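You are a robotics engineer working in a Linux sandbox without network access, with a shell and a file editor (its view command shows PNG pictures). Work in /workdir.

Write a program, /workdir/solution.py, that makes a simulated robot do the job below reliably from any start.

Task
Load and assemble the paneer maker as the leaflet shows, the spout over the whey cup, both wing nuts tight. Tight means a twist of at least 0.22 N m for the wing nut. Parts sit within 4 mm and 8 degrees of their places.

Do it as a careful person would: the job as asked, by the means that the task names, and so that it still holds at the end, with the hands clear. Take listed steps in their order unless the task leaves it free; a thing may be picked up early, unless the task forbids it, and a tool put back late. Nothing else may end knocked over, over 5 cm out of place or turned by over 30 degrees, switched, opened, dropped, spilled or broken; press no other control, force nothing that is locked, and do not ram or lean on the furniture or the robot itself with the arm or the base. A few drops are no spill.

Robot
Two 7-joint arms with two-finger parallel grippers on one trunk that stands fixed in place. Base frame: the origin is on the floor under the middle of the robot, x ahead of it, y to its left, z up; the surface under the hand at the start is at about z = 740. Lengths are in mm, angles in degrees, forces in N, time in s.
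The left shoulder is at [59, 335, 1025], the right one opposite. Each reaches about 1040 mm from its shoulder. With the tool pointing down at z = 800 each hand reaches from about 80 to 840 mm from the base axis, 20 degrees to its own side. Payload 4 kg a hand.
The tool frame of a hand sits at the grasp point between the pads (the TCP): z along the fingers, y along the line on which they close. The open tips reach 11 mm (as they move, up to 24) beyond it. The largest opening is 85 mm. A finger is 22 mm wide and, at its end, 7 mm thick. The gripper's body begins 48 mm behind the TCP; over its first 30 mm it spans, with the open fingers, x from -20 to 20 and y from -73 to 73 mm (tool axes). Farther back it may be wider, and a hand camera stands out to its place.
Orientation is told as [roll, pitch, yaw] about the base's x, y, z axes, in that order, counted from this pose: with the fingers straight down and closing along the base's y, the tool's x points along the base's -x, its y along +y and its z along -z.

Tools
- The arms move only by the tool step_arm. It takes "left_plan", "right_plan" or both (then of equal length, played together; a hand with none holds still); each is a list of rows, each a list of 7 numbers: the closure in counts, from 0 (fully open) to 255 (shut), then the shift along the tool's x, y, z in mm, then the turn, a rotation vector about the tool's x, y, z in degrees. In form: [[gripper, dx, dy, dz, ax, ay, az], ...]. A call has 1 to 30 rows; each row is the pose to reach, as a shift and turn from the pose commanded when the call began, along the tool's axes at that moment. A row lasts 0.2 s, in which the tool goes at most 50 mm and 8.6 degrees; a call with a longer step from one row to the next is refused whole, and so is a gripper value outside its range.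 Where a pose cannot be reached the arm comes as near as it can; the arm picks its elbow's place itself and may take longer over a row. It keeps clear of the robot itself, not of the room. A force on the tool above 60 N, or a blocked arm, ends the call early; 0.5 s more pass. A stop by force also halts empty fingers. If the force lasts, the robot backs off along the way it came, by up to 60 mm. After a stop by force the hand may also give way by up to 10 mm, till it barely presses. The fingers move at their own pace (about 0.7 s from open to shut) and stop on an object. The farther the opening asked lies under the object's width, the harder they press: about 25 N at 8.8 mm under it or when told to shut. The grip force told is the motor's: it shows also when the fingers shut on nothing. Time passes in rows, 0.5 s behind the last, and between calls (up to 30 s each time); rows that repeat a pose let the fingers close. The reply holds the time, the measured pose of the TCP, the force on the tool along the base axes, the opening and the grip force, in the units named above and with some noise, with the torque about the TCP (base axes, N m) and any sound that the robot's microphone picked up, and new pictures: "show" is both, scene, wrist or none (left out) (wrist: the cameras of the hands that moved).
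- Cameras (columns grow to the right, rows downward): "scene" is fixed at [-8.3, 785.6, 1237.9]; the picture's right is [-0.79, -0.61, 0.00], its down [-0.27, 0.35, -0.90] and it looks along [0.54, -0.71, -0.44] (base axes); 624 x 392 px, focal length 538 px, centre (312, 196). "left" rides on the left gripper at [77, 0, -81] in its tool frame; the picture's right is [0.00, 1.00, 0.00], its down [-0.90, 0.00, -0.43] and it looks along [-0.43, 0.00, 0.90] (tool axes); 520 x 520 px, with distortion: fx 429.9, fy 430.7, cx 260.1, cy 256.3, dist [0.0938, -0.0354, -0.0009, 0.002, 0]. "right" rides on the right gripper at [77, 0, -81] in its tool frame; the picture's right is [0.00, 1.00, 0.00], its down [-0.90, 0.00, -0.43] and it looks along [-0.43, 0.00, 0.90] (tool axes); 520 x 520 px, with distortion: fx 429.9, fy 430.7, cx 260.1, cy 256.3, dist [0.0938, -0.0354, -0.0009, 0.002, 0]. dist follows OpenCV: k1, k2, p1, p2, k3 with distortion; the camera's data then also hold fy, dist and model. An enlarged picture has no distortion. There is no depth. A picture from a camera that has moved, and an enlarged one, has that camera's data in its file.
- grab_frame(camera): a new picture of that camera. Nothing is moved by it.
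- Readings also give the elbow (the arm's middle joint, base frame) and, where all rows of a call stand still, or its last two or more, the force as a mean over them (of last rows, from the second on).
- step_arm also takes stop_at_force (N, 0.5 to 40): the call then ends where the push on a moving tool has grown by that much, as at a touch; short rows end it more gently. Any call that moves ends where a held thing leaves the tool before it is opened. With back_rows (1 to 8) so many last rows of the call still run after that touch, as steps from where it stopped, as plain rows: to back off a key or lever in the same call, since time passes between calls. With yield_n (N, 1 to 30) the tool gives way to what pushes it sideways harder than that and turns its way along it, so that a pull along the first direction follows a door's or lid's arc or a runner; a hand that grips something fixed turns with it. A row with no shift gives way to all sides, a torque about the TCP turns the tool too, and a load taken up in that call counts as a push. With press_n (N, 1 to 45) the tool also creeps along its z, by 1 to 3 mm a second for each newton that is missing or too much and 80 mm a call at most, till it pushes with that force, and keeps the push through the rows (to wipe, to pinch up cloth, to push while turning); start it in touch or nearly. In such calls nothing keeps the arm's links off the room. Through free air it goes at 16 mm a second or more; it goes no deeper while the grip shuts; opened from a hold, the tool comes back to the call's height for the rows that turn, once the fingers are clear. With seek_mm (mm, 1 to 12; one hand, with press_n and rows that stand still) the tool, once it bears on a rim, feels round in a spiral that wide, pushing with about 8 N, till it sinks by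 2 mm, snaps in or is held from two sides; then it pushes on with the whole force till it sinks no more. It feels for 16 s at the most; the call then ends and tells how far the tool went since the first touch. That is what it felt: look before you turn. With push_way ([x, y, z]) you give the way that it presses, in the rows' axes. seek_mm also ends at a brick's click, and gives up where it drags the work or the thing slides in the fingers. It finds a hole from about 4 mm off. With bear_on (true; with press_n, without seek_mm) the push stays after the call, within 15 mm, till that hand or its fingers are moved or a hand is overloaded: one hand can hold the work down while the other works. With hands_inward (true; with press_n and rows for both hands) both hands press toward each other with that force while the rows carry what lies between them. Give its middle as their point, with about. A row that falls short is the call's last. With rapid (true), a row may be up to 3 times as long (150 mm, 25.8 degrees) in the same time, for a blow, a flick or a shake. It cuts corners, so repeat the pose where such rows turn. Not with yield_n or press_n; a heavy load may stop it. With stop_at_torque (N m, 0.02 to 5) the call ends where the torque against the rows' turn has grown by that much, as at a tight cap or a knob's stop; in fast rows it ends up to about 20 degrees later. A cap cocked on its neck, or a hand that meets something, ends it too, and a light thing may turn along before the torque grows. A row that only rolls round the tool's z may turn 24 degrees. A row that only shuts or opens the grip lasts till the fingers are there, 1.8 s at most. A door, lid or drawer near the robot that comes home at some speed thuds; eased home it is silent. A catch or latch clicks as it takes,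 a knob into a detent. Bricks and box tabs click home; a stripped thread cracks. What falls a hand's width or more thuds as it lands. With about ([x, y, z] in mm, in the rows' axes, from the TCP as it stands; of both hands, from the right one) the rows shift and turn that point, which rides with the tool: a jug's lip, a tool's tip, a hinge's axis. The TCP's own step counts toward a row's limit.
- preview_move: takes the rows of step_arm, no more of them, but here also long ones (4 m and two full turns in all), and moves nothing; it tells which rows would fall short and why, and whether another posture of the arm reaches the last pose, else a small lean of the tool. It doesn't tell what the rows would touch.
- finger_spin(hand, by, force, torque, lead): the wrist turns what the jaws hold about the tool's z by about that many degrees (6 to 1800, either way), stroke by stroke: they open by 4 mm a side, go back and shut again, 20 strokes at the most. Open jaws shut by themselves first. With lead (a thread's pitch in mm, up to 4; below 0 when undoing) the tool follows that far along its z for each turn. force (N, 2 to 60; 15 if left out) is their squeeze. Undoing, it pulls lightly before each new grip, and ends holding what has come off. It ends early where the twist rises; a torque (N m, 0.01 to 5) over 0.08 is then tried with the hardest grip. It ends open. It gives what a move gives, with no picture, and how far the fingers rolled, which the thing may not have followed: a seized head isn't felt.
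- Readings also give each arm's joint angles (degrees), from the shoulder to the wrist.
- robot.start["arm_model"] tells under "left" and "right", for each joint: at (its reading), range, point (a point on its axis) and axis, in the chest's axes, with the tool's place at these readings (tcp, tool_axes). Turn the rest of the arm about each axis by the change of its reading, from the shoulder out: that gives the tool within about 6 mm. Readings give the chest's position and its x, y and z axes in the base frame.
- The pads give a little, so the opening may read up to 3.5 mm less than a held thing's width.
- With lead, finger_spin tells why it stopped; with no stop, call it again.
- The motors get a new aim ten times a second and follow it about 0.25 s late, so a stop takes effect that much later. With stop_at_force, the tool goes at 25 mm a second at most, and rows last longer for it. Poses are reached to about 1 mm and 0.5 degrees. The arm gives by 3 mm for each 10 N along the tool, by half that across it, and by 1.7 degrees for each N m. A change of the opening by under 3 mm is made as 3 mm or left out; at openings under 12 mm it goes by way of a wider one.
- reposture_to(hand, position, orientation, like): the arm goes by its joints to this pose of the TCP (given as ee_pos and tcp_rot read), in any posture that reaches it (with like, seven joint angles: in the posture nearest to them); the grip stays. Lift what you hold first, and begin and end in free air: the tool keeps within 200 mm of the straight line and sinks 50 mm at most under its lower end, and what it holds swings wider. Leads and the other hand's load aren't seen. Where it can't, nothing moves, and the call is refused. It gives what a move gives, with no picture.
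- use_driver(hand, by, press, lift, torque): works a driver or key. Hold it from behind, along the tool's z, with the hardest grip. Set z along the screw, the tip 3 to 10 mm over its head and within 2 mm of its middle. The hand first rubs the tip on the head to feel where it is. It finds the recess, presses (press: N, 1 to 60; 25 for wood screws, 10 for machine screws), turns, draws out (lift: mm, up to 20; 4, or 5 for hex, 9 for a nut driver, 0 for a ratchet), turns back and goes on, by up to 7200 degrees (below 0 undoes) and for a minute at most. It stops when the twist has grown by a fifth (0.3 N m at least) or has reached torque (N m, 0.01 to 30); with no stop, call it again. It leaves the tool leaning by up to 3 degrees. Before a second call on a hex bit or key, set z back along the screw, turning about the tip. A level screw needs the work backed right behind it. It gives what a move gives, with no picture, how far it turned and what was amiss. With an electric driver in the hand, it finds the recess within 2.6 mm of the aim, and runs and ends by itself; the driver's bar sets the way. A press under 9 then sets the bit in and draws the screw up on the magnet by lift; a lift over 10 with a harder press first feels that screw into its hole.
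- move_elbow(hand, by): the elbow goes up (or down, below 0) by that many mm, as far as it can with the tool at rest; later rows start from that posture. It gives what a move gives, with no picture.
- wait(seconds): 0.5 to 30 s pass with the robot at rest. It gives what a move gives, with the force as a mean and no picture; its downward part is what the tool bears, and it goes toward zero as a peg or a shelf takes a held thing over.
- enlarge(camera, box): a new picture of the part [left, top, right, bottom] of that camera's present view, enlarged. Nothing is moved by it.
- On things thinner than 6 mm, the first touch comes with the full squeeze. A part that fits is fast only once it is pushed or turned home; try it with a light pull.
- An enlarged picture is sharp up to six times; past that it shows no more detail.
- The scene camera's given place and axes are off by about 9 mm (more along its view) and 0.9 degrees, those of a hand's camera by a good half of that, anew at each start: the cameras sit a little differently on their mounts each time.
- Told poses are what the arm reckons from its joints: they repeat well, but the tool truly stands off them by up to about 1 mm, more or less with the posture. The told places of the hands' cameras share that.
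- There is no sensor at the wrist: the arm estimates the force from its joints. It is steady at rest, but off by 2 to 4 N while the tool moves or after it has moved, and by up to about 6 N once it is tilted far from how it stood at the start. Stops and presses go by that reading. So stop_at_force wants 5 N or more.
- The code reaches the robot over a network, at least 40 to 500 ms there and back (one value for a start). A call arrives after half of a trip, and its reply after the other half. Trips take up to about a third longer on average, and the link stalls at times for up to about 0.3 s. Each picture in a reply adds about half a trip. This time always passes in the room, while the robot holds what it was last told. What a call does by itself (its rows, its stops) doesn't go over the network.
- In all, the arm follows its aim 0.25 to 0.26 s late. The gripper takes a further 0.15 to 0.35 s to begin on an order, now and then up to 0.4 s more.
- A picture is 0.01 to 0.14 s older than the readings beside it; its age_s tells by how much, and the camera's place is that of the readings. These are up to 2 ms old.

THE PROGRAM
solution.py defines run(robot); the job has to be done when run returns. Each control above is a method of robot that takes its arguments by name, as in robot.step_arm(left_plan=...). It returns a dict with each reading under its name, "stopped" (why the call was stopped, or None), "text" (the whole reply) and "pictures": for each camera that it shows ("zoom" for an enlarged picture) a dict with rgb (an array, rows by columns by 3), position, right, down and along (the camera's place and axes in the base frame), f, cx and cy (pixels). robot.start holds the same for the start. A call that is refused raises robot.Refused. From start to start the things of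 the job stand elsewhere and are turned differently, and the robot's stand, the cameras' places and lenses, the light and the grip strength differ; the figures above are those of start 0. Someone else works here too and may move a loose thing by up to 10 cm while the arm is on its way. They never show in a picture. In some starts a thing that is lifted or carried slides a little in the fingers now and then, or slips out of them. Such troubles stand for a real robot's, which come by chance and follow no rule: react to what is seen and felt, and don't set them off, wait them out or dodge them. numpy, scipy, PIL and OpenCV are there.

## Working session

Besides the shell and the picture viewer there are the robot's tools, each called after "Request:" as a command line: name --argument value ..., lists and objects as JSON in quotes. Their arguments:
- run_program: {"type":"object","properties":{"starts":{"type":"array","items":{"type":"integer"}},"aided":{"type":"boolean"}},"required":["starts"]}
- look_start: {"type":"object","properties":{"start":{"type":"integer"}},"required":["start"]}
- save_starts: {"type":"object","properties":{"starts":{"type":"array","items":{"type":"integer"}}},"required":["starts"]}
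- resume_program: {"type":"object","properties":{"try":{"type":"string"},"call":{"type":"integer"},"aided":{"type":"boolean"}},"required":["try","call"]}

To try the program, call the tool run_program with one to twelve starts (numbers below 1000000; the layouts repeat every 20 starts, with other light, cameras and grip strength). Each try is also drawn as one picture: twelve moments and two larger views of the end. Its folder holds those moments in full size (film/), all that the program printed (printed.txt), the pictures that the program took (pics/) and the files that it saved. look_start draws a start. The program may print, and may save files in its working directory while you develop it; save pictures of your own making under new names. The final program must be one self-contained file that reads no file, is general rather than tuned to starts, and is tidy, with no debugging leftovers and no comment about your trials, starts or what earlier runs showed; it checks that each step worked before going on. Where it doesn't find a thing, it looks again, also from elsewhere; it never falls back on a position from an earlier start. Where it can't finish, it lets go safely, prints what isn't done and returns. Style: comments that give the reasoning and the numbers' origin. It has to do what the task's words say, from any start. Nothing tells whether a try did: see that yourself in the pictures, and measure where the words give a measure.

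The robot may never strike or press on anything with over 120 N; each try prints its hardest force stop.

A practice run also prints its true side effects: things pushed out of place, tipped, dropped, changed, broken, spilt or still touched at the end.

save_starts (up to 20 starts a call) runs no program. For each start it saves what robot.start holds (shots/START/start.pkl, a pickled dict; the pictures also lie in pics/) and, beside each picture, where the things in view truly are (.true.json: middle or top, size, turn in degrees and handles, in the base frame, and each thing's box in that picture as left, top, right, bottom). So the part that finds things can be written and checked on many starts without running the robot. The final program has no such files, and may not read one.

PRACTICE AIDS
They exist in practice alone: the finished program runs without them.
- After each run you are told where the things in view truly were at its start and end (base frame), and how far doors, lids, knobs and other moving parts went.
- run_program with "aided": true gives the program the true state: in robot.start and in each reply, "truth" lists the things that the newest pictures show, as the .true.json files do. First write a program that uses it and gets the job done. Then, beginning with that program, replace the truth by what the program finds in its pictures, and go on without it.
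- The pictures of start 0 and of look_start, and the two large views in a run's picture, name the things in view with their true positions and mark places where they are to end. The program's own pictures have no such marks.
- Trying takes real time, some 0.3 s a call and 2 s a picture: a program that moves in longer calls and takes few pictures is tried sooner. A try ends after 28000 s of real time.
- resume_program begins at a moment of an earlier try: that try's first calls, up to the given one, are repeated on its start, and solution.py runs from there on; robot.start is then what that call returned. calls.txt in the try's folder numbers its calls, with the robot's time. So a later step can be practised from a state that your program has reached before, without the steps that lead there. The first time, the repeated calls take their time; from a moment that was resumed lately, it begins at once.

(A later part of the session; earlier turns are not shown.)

```bash
cd /workdir && cat src/00_head.py src/05_shapes.py src/07_parts.py
```

```text
"""Load and assemble the paneer maker."""
import collections
import functools
import itertools

import cv2
import numpy as np
from scipy.optimize import least_squares
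from scipy.spatial.transform import Rotation

# ---------------------------------------------------------------- poses
# Poses are 4 x 4 matrices; lengths are in mm and angles in degrees.

EX, EY, EZ = np.eye(3)


class Setback(Exception):
    """A step did not work out; the caller looks again and has another go."""


class Lost(Setback):
    """A part has gone from where it was last known to be."""

    def __init__(self, why, part):
        super().__init__(why)
        self.part = part


def trace(what, values):
    pass


def unit(v):
    v = np.asarray(v, float)
    return v / np.maximum(np.linalg.norm(v, axis=-1, keepdims=True), 1e-9)


def length(v):
    return float(np.linalg.norm(v))


def angle_between(a, b):
    return float(np.degrees(np.arccos(np.clip(unit(a) @ unit(b), -1, 1))))


def shift(*xyz):
    pose = np.eye(4)
    pose[:3, 3] = np.ravel(xyz)
    return pose


def turn(vector):
    """The pose that turns by a rotation vector."""
    pose = np.eye(4)
    pose[:3, :3] = cv2.Rodrigues(np.radians(np.asarray(vector, float)))[0]
    return pose


def turn_vector(pose):
    return Rotation.from_matrix(pose[..., :3, :3]).as_rotvec(degrees=True)


def inverse(pose):
    return np.linalg.inv(pose)


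def carry(pose, points):
    """Points of a pose's own frame, told in the outer frame."""
    return np.asarray(points, float) @ pose[:3, :3].T + pose[:3, 3]


def swing(a, b):
    """The shortest rotation vector that takes direction a to direction b."""
    return unit(np.cross(a, b)) * angle_between(a, b)


def turned_about(point, vector):
    return shift(point) @ turn(vector) @ shift(-np.asarray(point, float))


def heading(v):
    return float(np.degrees(np.arctan2(v[1], v[0])))


def level(degrees):
    """The level unit vectors with these headings."""
    a = np.radians(degrees)
    return np.stack([np.cos(a), np.sin(a), np.zeros_like(a)], -1)


def tilt_of(pose):
    return angle_between(pose[:3, 2], EZ)


FINGERS_DOWN = np.diag([-1.0, 1.0, -1.0, 1.0])


# ---------------------------------------------------------------- solids
# A solid tells its edges as seen from an eye, which lines of sight it blocks, how far points
# are from it, and points on its skin.

GRAZE = 0.35      # a line of sight may cut this deep into a solid and still count as free
FAR = 25.0        # gaps wider than this are of no concern


class Tube:
    """A cylinder along z, hollow if it has a bore, with bevelled rims."""

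    def __init__(self, radius, low, high, bore=0.0, bevel=0.0, bore_bevel=0.0, at=(0, 0)):
        self.radius, self.low, self.high, self.bore = radius, low, high, bore
        self.at = np.array([*at, 0.0])
        self.slack = GRAZE + max(bevel, bore_bevel) / 2
        self.side = (low + bevel, high - bevel)
        rims = []     # radius, height, and the slopes (0: outward, 90: upward) of the faces that meet there
        for z, up in ((high, 1), (low, -1)):
            rims += ([(radius - bevel, z, 90 * up, 45 * up), (radius, z - up * bevel, 45 * up, 0)]
                     if bevel else [(radius, z, 90 * up, 0)])
            if bore:
                rims += ([(bore + bore_bevel, z, 90 * up, 135 * up), (bore, z - up * bore_bevel, 135 * up, 180)]
                         if bore_bevel else [(bore, z, 90 * up, 180)])
        self.rims = np.array(rims, float)

    def edges(self, eye, step, outline_only):
        eye = eye - self.at
        out = level(np.linspace(0, 360, max(10, int(6.3 * self.radius / step)), endpoint=False))
        r, z, *slopes = self.rims.T[:, :, None, None]
        points = r * out + z * EZ
        one, other = (((np.cos(s) * out + np.sin(s) * EZ) * (eye - points)).sum(-1) > 0 for s in np.radians(slopes))
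        facing = one ^ other if outline_only else one | other
        points, ways = points[facing], np.broadcast_to(np.cross(EZ, out), points.shape)[facing]
        if length(eye[:2]) > 1.5 * self.radius:       # the two outlines of the side
            aside = np.degrees(np.arccos(self.radius / length(eye[:2])))
            heights = np.arange(self.side[0] + step / 2, self.side[1], step * length(eye) / length(eye[:2]))
            sides = (self.radius * level(heading(eye) + np.array([[aside], [-aside]]))
                     + heights[:, None] * EZ).reshape(-1, 3)
            points, ways = np.vstack([points, sides]), np.vstack([ways, np.tile(EZ, (len(sides), 1))])
        return points + self.at, ways

    def blocks(self, points, eye):
        start, ray = points - self.at, eye - points + 1e-9
        ends = (np.array([[self.low + self.slack], [self.high - self.slack]]) - start[:, 2]) / ray[:, 2]
        a, b = (ray[:, :2] ** 2).sum(1), (start[:, :2] * ray[:, :2]).sum(1)
        c = (start[:, :2] ** 2).sum(1)
        half = np.sqrt(np.maximum(b * b - a * (c - (self.radius - self.slack) ** 2), 0))
        enter = np.maximum(np.maximum(ends.min(0), (-b - half) / a), 0)
        leave = np.minimum(np.minimum(ends.max(0), (-b + half) / a), 1)
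        widest = np.maximum(*[a * t * t + 2 * b * t + c for t in (enter, leave)])
        return (enter < leave) & (widest > (self.bore + self.slack) ** 2 * bool(self.bore))

    def distance(self, points):
        r = np.hypot(points[..., 0] - self.at[0], points[..., 1] - self.at[1])
        out = np.maximum(r - self.radius, self.bore - r) if self.bore else r - self.radius
        up = np.maximum(self.low - points[..., 2], points[..., 2] - self.high)
        return np.where((out > 0) & (up > 0), np.hypot(out, up), np.maximum(out, up))

    def skin(self):
        step = max(4.0, self.radius / 4)
        rings = [(self.radius, z) for z in spaced(self.low, self.high, step)]
        rings += [(r, z) for r in spaced(self.bore, self.radius, 2 * step)[:-1] for z in (self.low, self.high)]
        return np.vstack([r * level(np.linspace(0, 360, max(8, int(6.3 * r / step)), endpoint=False)) + z * EZ
                          for r, z in rings]) + self.at


def spaced(a, b, step):
    """Evenly spaced values or points from a to b, at most a step apart."""
    return np.linspace(a, b, int(np.ceil(length(np.subtract(b, a)) / step)) + 1)


class Prism:
    """A convex outline (anticlockwise) drawn out along z, then put at a pose."""

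    def __init__(self, outline, low, high, pose=np.eye(4)):
        count = len(outline)
        below, above = (carry(pose, np.column_stack([outline, np.full(count, z)])) for z in (low, high))
        self.corners = np.vstack([below, above])
        up = pose[:3, 2]
        self.normals = np.vstack([unit(np.cross(np.roll(below, -1, 0) - below, up)), -up, up])
        self.limits = (self.normals * np.vstack([below, below[0], above[0]])).sum(1)
        self.lines = []      # the two ends of each edge, and the two faces that meet there
        for i in range(count):
            j = (i + 1) % count
            self.lines += [(below[i], below[j], i, count), (above[i], above[j], i, count + 1),
                           (below[j], above[j], i, j)]
        self.samples = {}

    def edges(self, eye, step, outline_only):
        if step not in self.samples:
            rows = []
            for a, b, *faces in self.lines:
                marks = spaced(a, b, step)
                rows += [(*point, *unit(b - a), *faces) for point in (marks[1:] + marks[:-1]) / 2]
            self.samples[step] = np.array(rows)
        rows = self.samples[step]
        one, other = (self.normals @ eye > self.limits)[rows[:, 6:].astype(int)].T
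        rows = rows[one ^ other if outline_only else one | other]
        return rows[:, :3], rows[:, 3:6]

    def blocks(self, points, eye):
        rate = (eye - points) @ self.normals.T + 1e-9
        crossing = (self.limits - GRAZE - points @ self.normals.T) / rate
        return np.where(rate < 0, crossing, 0).max(1) < np.where(rate > 0, crossing, 1).min(1)

    def distance(self, points):
        return (points @ self.normals.T - self.limits).max(-1)

    def skin(self):
        step = max(2.0, np.ptp(self.corners, axis=0).max() / 16)
        return np.vstack([spaced(a, b, step) for a, b, *_ in self.lines])


def box(x, y, z, pose=np.eye(4)):
    (x0, x1), (y0, y1) = sorted(x), sorted(y)
    return Prism([(x0, y0), (x1, y0), (x1, y1), (x0, y1)], *sorted(z), pose)


class Shape:
    """A rigid thing made of solids."""

    def __init__(self, *solids, outline_only=False):
        self.solids, self.outline_only = solids, outline_only

    def skin(self):
        return np.vstack([solid.skin() for solid in self.solids])

    def middle(self):
        return (self.skin.min(0) + self.skin.max(0)) / 2

    def half_size(self):
        return self.skin.max(0) - self.middle

    def radius(self):
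        return np.linalg.norm(self.skin - self.middle, axis=1).max()

    def step(self):
        """The spacing of edge points: 1 mm on a washer, 6 mm on the base."""
        return self.radius ** 0.75 / 7

    def edges(self, eye):
        """Points on the edges that the eye sees, and the edges' directions."""
        away = eye - self.middle       # to save time, eyes within a few degrees see the same edges
        return self.edges_from(*np.round(unit(away) * 16).tolist(), round(4 * np.log(length(away))))

    @functools.lru_cache(20000)
    def edges_from(self, x, y, z, far):
        eye = self.middle + unit([x, y, z]) * np.exp(far / 4)
        points, ways = map(np.vstack, zip(*[solid.edges(eye, self.step, self.outline_only) for solid in self.solids]))
        free = ~self.blocks(points, eye)
        return points[free].astype(np.float32), ways[free].astype(np.float32)

    def blocks(self, points, eye):
        return np.any([solid.blocks(points, eye) for solid in self.solids], 0)

    def distance(self, points):
        return np.min([solid.distance(points) for solid in self.solids], 0)

    def nearest(self, points):
        points = points[(np.abs(points - self.middle) < self.half_size + FAR).all(1)]
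        return self.distance(points).min() if len(points) else FAR


class Thing:
    """A shape at a pose. The score tells how well pictures bear it out, from 0 to 1."""

    def __init__(self, shape, pose, score=0.0):
        self.shape, self.pose, self.score = shape, pose, score

    @property
    def middle(self):
        return carry(self.pose, self.shape.middle)

    @property
    def skin(self):
        return carry(self.pose, self.shape.skin)

    def distance(self, points):
        return self.shape.distance(carry(inverse(self.pose), points))

    def blocks(self, points, eye):
        back = inverse(self.pose)
        return self.shape.blocks(carry(back, points), carry(back, eye))

    def gap(self, others):
        """The least distance to other things; below zero where they stick in each other."""
        least, middle = FAR, self.middle
        for other in others:
            if length(middle - other.middle) < self.shape.radius + other.shape.radius + FAR:
                relative = inverse(other.pose) @ self.pose
                least = min(least, other.shape.nearest(carry(relative, self.shape.skin)),
                            self.shape.nearest(carry(inverse(relative), other.shape.skin)))
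        return least


# ---------------------------------------------------------------- the hand's shape (tool frame)

# The told place of a hand's camera (axes: right, down, along).
MOUNT = shift(77, 0, -81) @ turn(-25.5 * EY) @ turn(90 * EZ)

# The pieces of a finger: half their width, and their outline as (out from the pad's face, back from the tip).
PAD = 11, [(0, 0), (7.2, 0), (7.2, 38), (0, 38)]
BRACKET = 7.5, [(0, 4), (11.5, 5), (13.5, 9), (13.5, 38), (0, 38)]
KNUCKLE = 19.5, [(2, 36), (16, 36), (35, 42), (35, 70), (2, 70)]


def tip_reach(opening):
    """How far the tips stand beyond the TCP: the fingers swing on 57 mm links."""
    return np.sqrt(57.15 ** 2 - (opening / 2 - 5.5) ** 2) - 32.85


def finger_pair(piece, opening, sweep=0.0):
    half_width, outline = piece
    pose = shift(0, opening / 2, tip_reach(opening)) @ turn(90 * EZ) @ turn(-90 * EX)
    return [Prism([(out + sweep * (out > 0), back) for out, back in outline], -half_width, half_width,
                  turn(side * EZ) @ pose) for side in (0, 180)]


@functools.cache
def fingers(opening, sweep=0.0):
    """The fingers, with the room that each sweeps in opening further."""
    return Shape(*finger_pair(PAD, opening, sweep), *finger_pair(BRACKET, opening, sweep))


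@functools.cache
def hand_body(opening):
    return Shape(*finger_pair(KNUCKLE, opening),
                 box((-20, 20), (-74, 74), (-100, -46)),        # palm
                 Tube(40, -140, -80), Tube(48, -360, -135),     # housing, wrist
                 box((-16, 16), (-16, 16), (-28, 3), MOUNT),    # camera
                 box((30, 75), (-10, 10), (-125, -90)),         # its holder
                 box((30, 88), (-47, 47), (-170, -135)),        # the block behind it
                 box((-59, -30), (-19, 19), (-120, -70)))       # the box on the other side


# ---------------------------------------------------------------- the paneer maker
# Sizes as measured on the parts. Each has its origin in the middle of its underside, z up.

TABLE, BOARD_THICKNESS = 740.0, 10.0
SLAB_TOP, PEDESTAL_TOP, SHOULDER_TOP, POST_TOP = 20.0, 50.0, 138.0, 212.0
PEDESTAL_AT, RING_AT = np.array([0.0, 26.0]), np.array([0.0, -57.5])
POSTS_AT = np.array([[80.0, 26.0], [-80.0, 26.0]])
DISH_FLOOR = 3.5
WING = np.array([(7.3, 3), (14, 3.8), (19.8, 11.5), (19.3, 17.6), (17.2, 19.7), (12.6, 19.4), (7.3, 11)])


def leaning(*rings):
    """Orientations of a round part: for each (tilt, count), so many directions of that tilt."""
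    return [turn(tilt * way) for tilt, count in rings for way in level(np.arange(count) * 360 / count)]


def headed(headings, firsts=(np.eye(4),)):
    return [turn(a * EZ) @ first for first in firsts for a in headings]


ALL_ROUND = np.array(headed(np.arange(0, 360, 7.5)))
EITHER_WAY = np.array(headed((0, 180)))
ONE_WAY = np.array(headed((0,)))


class Kind(Shape):
    """A kind of thing. rests: the orientations in which it is laid out, flat or propped on a board's edge.
    spills: those that it can have after a fall. twins: the turns after which it looks the same."""

    def __init__(self, name, count, colour, solids, rests, spills=(), twins=ALL_ROUND, either_end_up=False):
        super().__init__(*solids, outline_only=colour == "red")
        self.name, self.count, self.colour, self.rests, self.spills = name, count, colour, rests, list(spills)
        self.twins, self.either_end_up = twins, either_end_up


BASE = Kind("base", 1, "wood",
            [box((-105, 105), (-95, 95), (0, SLAB_TOP)),
             Tube(53.8, SLAB_TOP, PEDESTAL_TOP, bevel=0.6, at=PEDESTAL_AT),
             Tube(25.5, SLAB_TOP, SLAB_TOP + 6, bore=22.6, at=RING_AT),
             *[Tube(2.6, PEDESTAL_TOP, PEDESTAL_TOP + 8.5, at=PEDESTAL_AT + 49.8 * level(a)[:2])
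               for a in (45, 135, 225, 315)],
             *[Tube(7, SLAB_TOP, SHOULDER_TOP, at=at) for at in POSTS_AT],
             *[Tube(4, SHOULDER_TOP, POST_TOP, bevel=1, at=at) for at in POSTS_AT]],
            headed(range(0, 360, 5)))
CURD_BOARD = Kind("curd board", 1, "green", [box((-140, 140), (-125, 125), (0, BOARD_THICKNESS))],
                  headed(range(-24, 25, 3)))
SPRING_BOARD = Kind("spring board", 1, "wood",
                    [*CURD_BOARD.solids, *[Tube(3.3, BOARD_THICKNESS, 22, at=(-100, y)) for y in (30, 85)]],
                    CURD_BOARD.rests)
CUP = Kind("whey cup", 1, "steel", [Tube(20.5, 0, 24.5, bore=18.9), Tube(18.9, 0, 2)],
           leaning((0, 1), (18, 8)), leaning((40, 12), (90, 24), (180, 1)))
DISH = Kind("drip dish", 1, "steel",
            [Tube(46, 0, 15.5, bore=43.4), Tube(43.4, 0, DISH_FLOOR), box((-8, 8), (-68, -45), (0, DISH_FLOOR)),
             box((-9.8, -8), (-68, -45), (0, 11)), box((8, 9.8), (-68, -45), (0, 11))],
            headed(range(0, 360, 12), leaning((0, 1), (12, 4))), headed(range(0, 360, 12), leaning((24, 6))), ONE_WAY)
DISC = Kind("drain disc", 2, "blue", [Tube(27, 0, 8)],
            leaning((0, 1), (18, 8)), leaning((40, 12), (65, 16)), either_end_up=True)
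CAKE = Kind("cake of curd", 2, "white", [Tube(25.8, 0, 15.5)],
            DISC.rests, leaning((40, 12), (65, 16), (90, 13)), either_end_up=True)
HOOP = Kind("cheese hoop", 1, "white", [Tube(31, 0, 62, bore=27.9, bore_bevel=0.9)],
            leaning((0, 1), (10, 6), (20, 12)), leaning((75, 24), (90, 25)), either_end_up=True)
FOLLOWER = Kind("follower", 1, "yellow", [Tube(27, 0, 8, bevel=0.6), Tube(13, 8, 26), Tube(25, 26, 36, bevel=0.6)],
                HOOP.rests, leaning((40, 12), (90, 24), (180, 1)))
BAR = Kind("press bar", 1, "wood",
           [box((-100, 100), (-16, 16), (0, 14)), *[Tube(4.7, 0, 14, at=(x, 0)) for x, _ in POSTS_AT]],
           headed(range(0, 180, 4)), headed(range(0, 360, 4), [turn(8 * EY), turn(20 * EY), turn(90 * EX)]),
           EITHER_WAY, either_end_up=True)
SEAT = Kind("spring seat", 2, "black", [Tube(13, 0, 8, bore=4.6, bore_bevel=0.8)],
            leaning((0, 1), (25, 8), (42, 12), (60, 16)), leaning((90, 9)), either_end_up=True)
SPRING = Kind("press spring", 2, "red", [Tube(9, 0, 30, bevel=1)],
              leaning((0, 1), (25, 6), (65, 12), (90, 15)), either_end_up=True)
WASHER = Kind("thick washer", 2, "brass", [Tube(11.5, 0, 5, bore=4.6, bore_bevel=0.5)],
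              SEAT.rests, SEAT.spills, either_end_up=True)
NUT = Kind("wing nut", 2, "steel",
           [Tube(7.7, 0, 11.5, bore=4.2, bore_bevel=0.8),
            *[Prism(WING, -1.8, 1.8, side @ turn(90 * EX)) for side in EITHER_WAY]],
           headed(range(0, 180, 12)) + headed(range(0, 360, 12), [turn(90 * EX)]),
           headed(range(0, 180, 15), leaning((25, 6)))
           + headed(range(0, 360, 15), [tilt @ turn(90 * EX) for tilt in leaning((25, 6))] + [turn(45 * EX)]),
           EITHER_WAY)
LAID_OUT = {CURD_BOARD: [DISH, HOOP, FOLLOWER, DISC, CAKE], SPRING_BOARD: [BAR, CUP, SPRING, SEAT, WASHER, NUT]}
PARTS = LAID_OUT[CURD_BOARD] + LAID_OUT[SPRING_BOARD]

RING = Shape(Tube(25.5, 0, 6, bore=22.6))
POST_TIP = Shape(Tube(4, -27, 0, bevel=1))
LEAFLET = Shape(box((-222, 222), (0, 312), (-3, 0)))
TABLE_TOP = Thing(Shape(box((0, 1500), (-1500, 1500), (-50, 0))), shift(0, 0, TABLE))
```

```bash
cd /workdir && cat src/10_view.py src/15_search.py src/20_arm.py
```

```text
# ---------------------------------------------------------------- pictures

FOCAL, FRAME = 430.0, 520     # pixels, of a hand's camera


class View:
    """An undistorted picture of a hand's camera with the poses of camera and tool."""

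    def __init__(self, picture, side, opening, offset, error):
        """offset: how far the told camera stands off the told tool's frame.
        error: how the camera truly sits on its mount, as a shift and a turn."""
        self.told = np.eye(4)
        self.told[:3] = np.column_stack([picture[k] for k in ("right", "down", "along", "position")])
        self.told[:3, 3] -= offset
        self.tool = self.told @ inverse(MOUNT)
        self.pose = self.told @ shift(error[:3]) @ turn(error[3:])
        self.eye = self.pose[:3, 3]
        self.side = side
        self.fingers = Thing(fingers(round(opening)), self.tool)
        self.focal = float(picture["f"])
        self.centre = np.array([picture["cx"], picture["cy"]]) - 0.5     # told from the pixels' corner
        self.rgb = np.ascontiguousarray(picture["rgb"], np.uint8)
        self.fields = {}

    def project(self, points):
        local = (np.asarray(points, float) - self.eye) @ self.pose[:3, :3]
        return local[..., :2] / np.maximum(local[..., 2:], 1.0) * self.focal + self.centre

    def rays(self, pixels):
        flat = (np.asarray(pixels, float) - self.centre) / self.focal
        return unit(np.concatenate([flat, np.ones_like(flat[..., :1])], -1) @ self.pose[:3, :3].T)

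    def at_height(self, pixels, z):
        rays = self.rays(pixels)
        return self.eye + rays * (z - self.eye[2]) / np.minimum(rays[..., 2:], -1e-3)

    def scale_at(self, point):
        """Pixels to the millimetre at this point."""
        return self.focal / max((point - self.eye) @ self.pose[:3, 2], 1.0)

    def tints(self):
        """Logarithms of red to green, of blue to green and of the brightness to the picture's median."""
        r, g, b = np.moveaxis(np.log(cv2.GaussianBlur(self.rgb.astype(np.float32), (0, 0), 0.8) + 8), -1, 0)
        return np.dstack([r - g, b - g, g - np.median(g[:340])])

    def edge_field(self, shape):
        """The colour gradient's products xx, xy, yy; a step of one per cent in brightness gives 1.
        A spring is all edges, so it is matched by the outline round its red coils."""
        if shape.outline_only not in self.fields:
            picture = self.red_hulls() if shape.outline_only else self.rgb
            smooth = cv2.GaussianBlur(np.log(picture.astype(np.float32) + 30), (0, 0), 1.1)
            gx, gy = (cv2.Sobel(smooth, -1, *order, scale=36) for order in ((1, 0), (0, 1)))
            self.fields[shape.outline_only] = np.dstack([(gx * gx).mean(2), (gx * gy).mean(2), (gy * gy).mean(2)])
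        return self.fields[shape.outline_only]

    def red_hulls(self):
        red = (COLOURS["red"](*np.moveaxis(self.tints, -1, 0)) > 0.5).astype(np.uint8)
        gap = int(self.focal / 110) | 1       # bridges the gaps between the coils
        red = cv2.morphologyEx(red, cv2.MORPH_CLOSE, np.ones((gap, gap), np.uint8))
        hulls = np.zeros_like(self.rgb)
        for contour in cv2.findContours(red, cv2.RETR_EXTERNAL, cv2.CHAIN_APPROX_SIMPLE)[0]:
            cv2.fillConvexPoly(hulls, cv2.convexHull(contour), (20, 20, 20))
        return hulls

    def shows(self, points, others=()):
        """Which points are in the picture, hidden neither by the fingers nor by other things."""
        pixels = self.project(points)
        shown = ((pixels > 2) & (pixels < FRAME - 3)).all(-1)
        for thing in (self.fingers, *others):
            shown &= ~thing.blocks(points, self.eye)
        return shown

    def in_line(self, thing, others):
        """Those of the others that may hide some of a thing."""
        def spans(one):
            return np.degrees(np.arcsin(min(1.0, (one.shape.radius + 5) / length(one.middle - self.eye))))
        return [other for other in others if other is not thing
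                and angle_between(other.middle - self.eye, thing.middle - self.eye) < spans(other) + spans(thing)]


def ramp(x, zero, one):
    return np.clip((x - zero) / (one - zero), 0, 1)


# How well tints suit a colour, from 0 to 1. The bounds are wide, as the cameras' casts differ.
COLOURS = dict(
    red=lambda r, b, light: ramp(r + 0.6 * b, 0.45, 0.75),
    green=lambda r, b, light: ramp(r, -0.1, -0.25) * ramp(b, -0.1, -0.25),
    blue=lambda r, b, light: ramp(b, 0.08, 0.2),
    yellow=lambda r, b, light: ramp(b, -0.25, -0.5) * ramp(r, -0.05, 0.05),
    brass=lambda r, b, light: np.maximum(ramp(b + r, -0.2, -0.45), ramp(light, 0.3, 0.5)) * ramp(r, -0.1, 0),
    wood=lambda r, b, light: ramp(r, 0.05, 0.2),
    white=lambda r, b, light: ramp(b, -0.55, -0.35) * ramp(b, 0.2, 0.1) * ramp(light, -0.6, -0.2),
    black=lambda r, b, light: ramp(light, 0.3, 0) * ramp(b, -0.8, -0.5) * ramp(r, 0.5, 0.3),
    steel=lambda r, b, light: ramp(b, -0.6, -0.3) * ramp(b, 0.25, 0.15) * ramp(np.abs(r), 0.35, 0.2))


def sample(image, pixels):
    pixels = np.asarray(pixels, np.float32)
    return cv2.remap(image, pixels[..., 0], pixels[..., 1], cv2.INTER_LINEAR)


# ---------------------------------------------------------------- fitting shapes to pictures

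def distinct(pixels, along, spacing):
    """The indices of edge points, less those that fall on top of others."""
    keys = np.round(np.column_stack([pixels / spacing, np.abs(along[:, 0])])).astype(int) @ (1 << 24, 2, 1)
    return np.sort(np.unique(keys, return_index=True)[1])


def edge_matches(shape, pose, view, reach, others):
    """For each visible edge point: how it moves across itself with the pose (mm per mm or degree, about the
    shape's middle), the offsets (mm) and strengths (0 to 1) of the edges near it, and its direction."""
    points, ways = shape.edges(carry(inverse(pose), view.eye))
    points, ways = carry(pose, points), ways @ pose[:3, :3].T
    across = np.cross(ways, unit(points - view.eye))
    pixels = view.project(points)
    along = unit(view.project(points + 0.1 * ways) - pixels)
    keep = np.flatnonzero(view.shows(points, others) & (np.linalg.norm(across, axis=1) > 0.3))
    if not len(keep):
        return np.zeros((0, 6)), np.zeros((0, 4)), np.zeros((0, 4)), np.zeros((0, 2))
    keep = keep[distinct(pixels[keep], along[keep], max(2.0, 0.4 * shape.step * view.scale_at(points[0])))]
    points, across, pixels, along = points[keep], unit(across[keep]), pixels[keep], along[keep]
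    normal = along[:, ::-1] * [-1, 1]
    scale = 10 * ((view.project(points + 0.1 * across) - pixels) * normal).sum(1)
    span = int(reach * np.abs(scale).mean()) + 4
    steps = np.arange(-span, span + 1)
    xx, xy, yy = np.moveaxis(sample(view.edge_field(shape), pixels[:, None] + steps[:, None] * normal[:, None]), -1, 0)
    nx, ny = normal.T[:, :, None]
    square = xx * nx * nx + 2 * xy * nx * ny + yy * ny * ny
    slope = np.sqrt(np.maximum(square - 4 * (xx + yy - square), 0))     # only edges that run the same way
    before, here, after = slope[:, :-2], slope[:, 1:-1], slope[:, 2:]
    peaks = here * (here >= before) * (here > after)
    places = steps[1:-1] + (after - before) / (2 * np.maximum(2 * here - before - after, 1e-6)) * (peaks > 0)
    best = np.argsort(-peaks, 1)[:, :4]
    peaks, places = np.take_along_axis(peaks, best, 1), np.take_along_axis(places, best, 1)
    motion = np.hstack([across, np.radians(np.cross(points - carry(pose, shape.middle), across))])
    return motion, places / scale[:, None], peaks ** 2 / (peaks ** 2 + 7.0 ** 2), along     # grain gives about 2


def fit(thing, views, others, reach, spread, axes=np.eye(3)):
    """The thing, moved till its edges lie on those of the pictures; the search narrows from reach (mm).

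    spread says how far the pose may be off, along and about the axes. The score is the share of the
    visible edges that the pictures bear out. Edges of one direction alone score nothing."""
    shape, pose = thing.shape, thing.pose
    blockers = [view.in_line(thing, others) for view in views]
    finest = max(0.2, 0.8 / max(view.scale_at(thing.middle) for view in views))
    frame = np.kron(np.eye(2), axes)
    stiffness = frame @ np.diag(1 / np.square(spread, dtype=float)) @ frame.T
    gone = np.zeros(6)
    widest = max(reach / 2, finest)
    for width in np.r_[np.geomspace(widest, finest, int(2 + 2 * np.log(widest / finest))), finest]:
        motion, places, strength, along = map(np.concatenate, zip(*[
            edge_matches(shape, pose, view, 2.2 * width, some) for view, some in zip(views, blockers)]))
        if len(motion) < 12:
            return Thing(shape, thing.pose)
        change, rows = np.zeros(6), np.arange(len(motion))
        for _ in range(4):
            weights = strength * np.exp(-0.5 * ((places - (motion @ change)[:, None]) / width) ** 2)
            nearest = weights.argmax(1)
            # Neighbouring points err alike, so all of them count as thirty.
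            weighted = motion.T * weights[rows, nearest] * 30 / (len(motion) * width ** 2)
            change = np.linalg.solve(weighted @ motion + stiffness, weighted @ places[rows, nearest] - stiffness @ gone)
        gone += change
        pose = shift(change[:3]) @ turned_about(carry(pose, shape.middle), change[3:]) @ pose
    borne_out, wanted = (abs(np.linalg.det(along.T * w @ along)) for w in (weights.max(1), 1))
    return Thing(shape, pose, float(np.sqrt(borne_out / (wanted + 1e-6))))


# ---------------------------------------------------------------- finding things in a picture

# True things score 0.3 to 0.8, and grain or shadows that chance to fit stay under 0.2.
GLIMPSED, SEEN = 0.13, 0.22


def direction_maps(view, shape, cell):
    """For eight directions, how strong an edge there is in or beside each cell of the picture."""
    xx, xy, yy = np.moveaxis(view.edge_field(shape), -1, 0)
    strength = (xx + yy) / (xx + yy + 9.0 ** 2)
    angle = np.arctan2(2 * xy, xx - yy)
    window = np.ones((cell + cell // 2 | 1,) * 2, np.uint8)
    maps = np.array([cv2.dilate(strength * ramp(np.cos(angle - k * np.pi / 4), 0.5, 0.9), window)
                     [cell // 2::cell, cell // 2::cell] for k in range(8)])
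    return maps - 0.8 * maps.mean(0)       # clutter has edges in all directions, and proves nothing


def search(shape, rests, floor, view, count, allowed):
    """The likeliest poses of a thing that lies at the floor's height, by sliding the edges of each of its
    resting poses over the picture. allowed tells for places in a view whether the thing can be there."""
    scale = view.scale_at(view.at_height((FRAME / 2, FRAME / 2), floor))
    cell = max(1, round(shape.step * scale))
    maps = direction_maps(view, shape, cell)
    size = maps.shape[1]
    maps = np.pad(maps, ((0, 0), (size, size), (size, size)))
    pixels = np.dstack(np.meshgrid(*[np.arange(size) * cell + cell // 2] * 2))
    suits = cv2.resize(COLOURS[shape.colour](*np.moveaxis(view.tints, -1, 0)), (size, size), interpolation=cv2.INTER_AREA)
    suits = ramp(cv2.GaussianBlur(suits, (0, 0), 0.45 * shape.radius * scale / cell), 0.02, 0.15)
    places = view.at_height(np.dstack(np.meshgrid(*[np.arange(4, FRAME, 8)] * 2)).reshape(-1, 2), floor + 8)
    suits *= cv2.resize(allowed(places, view).reshape(FRAME // 8, -1).astype(np.float32), (size, size))
    heights = [floor - carry(rest, shape.skin - shape.middle)[:, 2].min() for rest in rests]

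    def resting(index, pixel):
        return shift(view.at_height(pixel, heights[index])) @ rests[index] @ shift(-shape.middle)

    # A thing looks different across a wide picture, so each tile of some 17 degrees gets its own edges.
    best, which = np.zeros((size, size), np.float32), np.zeros((size, size), int)
    cuts = np.linspace(0, size, int(np.ceil(FRAME / view.focal / 0.3)) + 1).astype(int)
    for (top, bottom), (left, right) in itertools.product(itertools.pairwise(cuts), repeat=2):
        tile = np.s_[top:bottom, left:right]
        if suits[tile].max() < 0.5:
            continue
        centre = np.average(pixels[tile].reshape(-1, 2), 0, suits[tile].ravel())
        for index in range(len(rests)):
            pose = resting(index, centre)
            points, ways = shape.edges(carry(inverse(pose), view.eye))
            start = view.project(carry(pose, points))
            along = unit(view.project(carry(pose, points + 0.1 * ways)) - start)
            some = distinct(start, along, 1.5 * cell)
            doubled = 2 * np.arctan2(along[:, 1], along[:, 0])
            directions = np.round(doubled * 4 / np.pi + 4).astype(int) % 8
            offsets = np.round((start - centre) / cell).clip(-size, size).astype(int) + size
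            # The edges along the thing and those across it must both be there.
            lengthwise = np.cos(doubled - np.angle(np.exp(1j * doubled[some]).sum())) > 0
            score = 1.0
            for group in (some[lengthwise[some]], some[~lengthwise[some]]):
                group = group[::len(group) // 32 + 1]
                total = sum(maps[k, top + y:bottom + y, left + x:right + x]
                            for k, (x, y) in zip(directions[group].tolist(), offsets[group].tolist()))
                score = score * np.sqrt(np.maximum(total, 0) / max(len(group), 1))
            which[tile][score > best[tile]] = index
            best[tile] = np.maximum(best[tile], score)
    best *= suits
    found = []
    while len(found) < count and best.max() > 0.12:
        row, column = np.unravel_index(best.argmax(), best.shape)
        found.append(Thing(shape, resting(which[row, column], pixels[row, column]), float(best.max())))
        cv2.circle(best, (int(column), int(row)), int(0.6 * shape.radius * scale / cell), 0, -1)
    return found


def colour_match(thing, view, others=()):
    """The share of the pixels under a thing that have its colour."""
    middle, radius = thing.middle, thing.shape.radius
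    grid = np.dstack(np.meshgrid(*[np.linspace(-1, 1, 30)] * 2)).reshape(-1, 2)
    pixels = view.project(middle) + grid * radius * view.scale_at(middle)
    rays, distance = view.rays(pixels), length(middle - view.eye)
    back = inverse(thing.pose)
    hit = thing.shape.blocks(carry(back, view.eye + rays * (distance + 2 * radius)), carry(back, view.eye))
    hit &= view.shows(view.eye + rays * (distance - radius / 2), others)
    return float(COLOURS[thing.shape.colour](*sample(view.tints, pixels[None])[0][hit].T).mean()) if hit.any() else 0.0


def best_of(things):
    return max(things, key=lambda thing: thing.score)


def checked(thing, views, others, reach):
    """A thing fitted to those pictures that show it, and scored by its colour as well as its edges."""
    views = [view for view in views if view.shows(thing.skin[::3]).mean() > (0.6 if thing.shape in PARTS else 0.15)]
    if not views:
        return Thing(thing.shape, thing.pose)
    if thing.shape in PARTS:
        thing = fit(thing, views, others, reach, (10, 10, 8, 20, 20, 20))
    else:      # base and boards stand level on the table
        thing = fit(Thing(thing.shape, shift(*thing.pose[:2, 3], TABLE) @ turn(heading(thing.pose[:, 0]) * EZ)),
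                    views, others, reach, (15, 15, 0.05, 0.01, 0.01, 5))
    thing.score *= max(ramp(colour_match(thing, view, view.in_line(thing, others)), 0.1, 0.7) for view in views)
    return thing


def sightings(kind, rests, floor, views, others, allowed):
    """Things of a kind in the pictures, best first. Each is checked in all pictures of the same camera."""
    def in_sight(places, view):
        return allowed(places, view) & view.shows(places, others)

    found = [(thing, view.side) for view in views for thing in search(kind, rests, floor, view, kind.count + 1, in_sight)]
    found = [checked(thing, [view for view in views if view.side == side], others, 3 + 2 * kind.step)
             for thing, side in sorted(found, key=lambda pair: -pair[0].score)[:4 * kind.count + 3]]
    return sorted(found, key=lambda thing: -thing.score)


def recognise(guess, views, others):
    """The exact pose of a part in close pictures from two sides; afresh if the guess does not fit well."""
    kind = guess.shape
    found = [checked(guess, views, others, 4)]
    if found[0].score < 0.45 or kind is NUT:      # a nut has many poses that fit by half
        found += [checked(start, views, others, 4) for view in views
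                  for start in search(kind, kind.rests + kind.spills, max(TABLE, guess.skin[:, 2].min()), view, 2,
                                      lambda places, view: view.shows(places))]
    return checked(checked(best_of(found), views, others, 2.5), views, others, 1.2)


# ---------------------------------------------------------------- the arms

UPPER_ARM, FOREARM, WRIST_TO_TCP = 420.8, 314.3, 309.5    # from the told arm model
SHOULDER = np.array([60.0, 330.0, 1025.0])                # the left one
FOREARM_SHAPE = Shape(Tube(46, -FOREARM, 0))
# Joint ranges to plan in: inside the told ones, off the stretched elbow and wrist, and off the trunk.
JOINT_LOW = np.array([-150, -60, -90, 16, -125, 14, -160])
JOINT_HIGH = np.array([62, 110, 90, 140, 125, 110, 160])
FULL_OPENING = 85.2


def between(start, end, step, step_angle=7.5, extra_roll=0.0):
    """Poses on the straight way; the tool's z swings the short way while it rolls evenly."""
    lean = swing(start[:3, 2], end[:3, 2])
    rest = inverse(turn(lean) @ start) @ end
    roll = heading(rest[:2, 0]) + extra_roll
    way = end[:3, 3] - start[:3, 3]
    count = int(np.ceil(max(length(way) / step, np.hypot(length(lean), roll) / step_angle, 1)))
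    poses = []
    for part in np.arange(1, count + 1) / count:
        pose = turn(lean * part) @ start @ turn(roll * part * EZ)
        pose[:3, 3] = start[:3, 3] + way * part
        poses.append(pose)
    return poses


class Arm:
    """One arm with its gripper and camera."""

    def __init__(self, robot, side):
        self.robot, self.side = robot, side
        self.sign = 1 if side == "left" else -1
        self.shoulder = SHOULDER * [1, self.sign, 1]
        self.camera_offset, self.camera_error = np.zeros(3), np.zeros(6)
        self.closure = 0.0
        self.read(robot.start)
        self.aim = self.pose

    def read(self, reply):
        self.stopped = reply.get("stopped")
        pose = shift(reply[self.side + "_ee_pos"])
        pose[:3, :3] = Rotation.from_euler("xyz", reply[self.side + "_tcp_rot"], degrees=True).as_matrix()
        self.pose = pose @ FINGERS_DOWN
        self.opening = reply[self.side + "_gripper_width"]
        self.squeeze = reply[self.side + "_gripper_force"]
        self.force = np.array(reply[self.side + "_wrist_force"], float)
        self.torque = np.array(reply[self.side + "_ft_torque"], float)
        self.joints = np.array(reply[self.side + "_joint angles"], float)
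        return reply

    def trim_aim(self):
        """Rows count from the commanded pose, which is not told. The tool comes to rest some 0.3 mm off it,
        anew each time, so the aim is reckoned along and only drawn gently toward the readings."""
        rest = inverse(self.aim) @ self.pose
        self.aim = self.aim @ shift(0.2 * rest[:3, 3]) @ turn(0.4 * turn_vector(rest))

    def posture(self, poses):
        """Joint angles for these tool poses with the elbow straight up (third joint at zero).
        The right arm is the left one's mirror image."""
        mirror = np.diag([1.0, self.sign, 1.0, 1.0])
        poses = mirror @ np.asarray(poses).reshape(-1, 4, 4) @ mirror
        wrist = poses[:, :3, 3] - WRIST_TO_TCP * poses[:, :3, 2] - SHOULDER
        around = np.arctan2(wrist[:, 1], wrist[:, 0])
        bend = ((wrist ** 2).sum(1) - UPPER_ARM ** 2 - FOREARM ** 2) / (2 * UPPER_ARM * FOREARM)
        elbow = np.arccos(np.clip(bend, -1, 1))
        lift = (np.arctan2(np.hypot(wrist[:, 0], wrist[:, 1]), wrist[:, 2])
                - np.arctan2(FOREARM * np.sin(elbow), UPPER_ARM + FOREARM * np.cos(elbow)))
        forearm = Rotation.from_euler("ZY", np.column_stack([around, lift + elbow])).as_matrix()
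        hand = forearm.transpose(0, 2, 1) @ poses[:, :3, :3] * [-1, -1, 1]
        return np.degrees(np.column_stack([
            -around, lift, np.zeros(len(poses)), elbow, np.arctan2(hand[:, 1, 2], hand[:, 0, 2]),
            np.arccos(np.clip(hand[:, 2, 2], -1, 1)), np.arctan2(hand[:, 2, 1], -hand[:, 2, 0])]))

    def leeway(self, poses):
        """How far the joints stay inside their ranges at these poses."""
        joints = self.posture(poses)
        return np.minimum(joints - JOINT_LOW, JOINT_HIGH - joints).min(1)

    def reaches(self, poses):
        return self.leeway(poses) > 0

    def strain(self, poses):
        """A cost for each pose: an upright hand and joints far from their ends are best."""
        leeway = self.leeway(poses)
        tilt = np.degrees(np.arccos(np.clip(-poses[..., 2, 2], -1, 1)))
        return np.where(leeway > 0, ramp(leeway, 20, 0) + (tilt / 40) ** 2 + (self.posture(poses)[:, 6] / 300) ** 2, np.inf)

    def forearm(self, pose):
        around, lift, _, elbow = self.posture(pose)[0, :4]
        return Thing(FOREARM_SHAPE, shift(carry(pose, -WRIST_TO_TCP * EZ))
                     @ turn(-self.sign * around * EZ) @ turn((lift + elbow) * EY))

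    def way(self, start, end, step):
        """The straight way, rolling round the side that the last joint allows; None if there is none."""
        for extra_roll in (0, -360, 360):
            poses = between(start, end, step, extra_roll=extra_roll)
            if self.leeway(poses).min() > -4 and np.abs(np.diff(self.posture([start] + poses), axis=0)).max() < 60:
                return poses
        return None

    def send(self, rows, **options):
        """One call of step_arm, with rows of shift and turn."""
        plan = np.column_stack([np.full(len(rows), self.closure), rows]).round(3).tolist()
        try:
            reply = self.read(self.robot.step_arm(**{self.side + "_plan": plan}, **options))
        except self.robot.Refused as why:
            raise Setback(f"the robot refused a move: {why}") from None
        self.aim = self.aim @ shift(rows[-1][:3]) @ turn(rows[-1][3:])
        if not self.stopped and ("out of reach" in reply["text"] or length((self.aim - self.pose)[:3, 3]) > 5):
            self.stopped = "it fell short"
        if self.stopped:
            self.aim = self.pose
        self.trim_aim()

    def play(self, poses, **options):
        """Go through the poses. Returns False if the robot stopped on the way."""
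        for first in range(0, len(poses), 23):     # 23 rows stay under a half turn
            steps = inverse(self.aim) @ np.array(poses[first:first + 23])
            self.send(np.hstack([steps[:, :3, 3], turn_vector(steps)]), **options)
            if self.stopped:
                return False
        return True

    def move(self, pose, step, **options):
        return self.play(between(self.aim, pose, step), **options)

    def set_opening(self, width):
        closure = float(np.clip(round(255 * (1 - width / FULL_OPENING)), 0, 255))
        if closure != self.closure:
            self.closure = closure
            self.send(np.zeros((1, 6)))

    def reposture(self, pose):
        """Go by the joints to the elbow-up posture at this pose. Returns False if the robot finds no way."""
        angles = Rotation.from_matrix((pose @ FINGERS_DOWN)[:3, :3]).as_euler("xyz", degrees=True)
        try:
            self.read(self.robot.reposture_to(hand=self.side, position=pose[:3, 3].tolist(),
                                              orientation=angles.tolist(), like=self.posture(pose)[0].tolist()))
        except self.robot.Refused:
            return False
        self.aim = self.pose if self.stopped else pose
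        return not self.stopped

    def picture(self, middle, half):
        """A square cut of the camera's view. Always an enlarged picture, as these have no distortion."""
        middle = np.clip(middle, half, FRAME - half)
        box = [int(round(v)) for v in (*(middle - half), *(middle + half))]
        picture = self.robot.enlarge(camera=self.side, box=box)["pictures"]["zoom"]
        view = View(picture, self.side, self.opening, self.camera_offset, self.camera_error)
        self.pose = view.tool      # newer than the last move's reading
        self.trim_aim()
        return view

    def look(self, things=(), margin=0.0):
        """A picture of the whole view, or of some things with a margin (mm) round them."""
        if not things:
            return self.picture(np.zeros(2), FRAME // 2)
        camera = self.pose @ MOUNT @ shift(self.camera_error[:3]) @ turn(self.camera_error[3:])
        local = carry(inverse(camera), np.vstack([thing.skin for thing in things]))
        scale = FOCAL / np.maximum(local[:, 2:], 1.0)
        low, high = (FRAME / 2 + end(scale * (local[:, :2] + out), 0) for end, out in ((np.min, -margin), (np.max, margin)))
        return self.picture(np.round((low + high) / 2),
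                            int(np.clip(max(high - low) / 2, FRAME / 12, FRAME / 2)))      # sharp up to six times

    def look_in_quarters(self):
        """The whole view as four overlapping pictures, for things of a fingernail's size."""
        return [self.picture(np.array(corner), int(0.29 * FRAME)) for corner in itertools.product((0, FRAME), repeat=2)]
```

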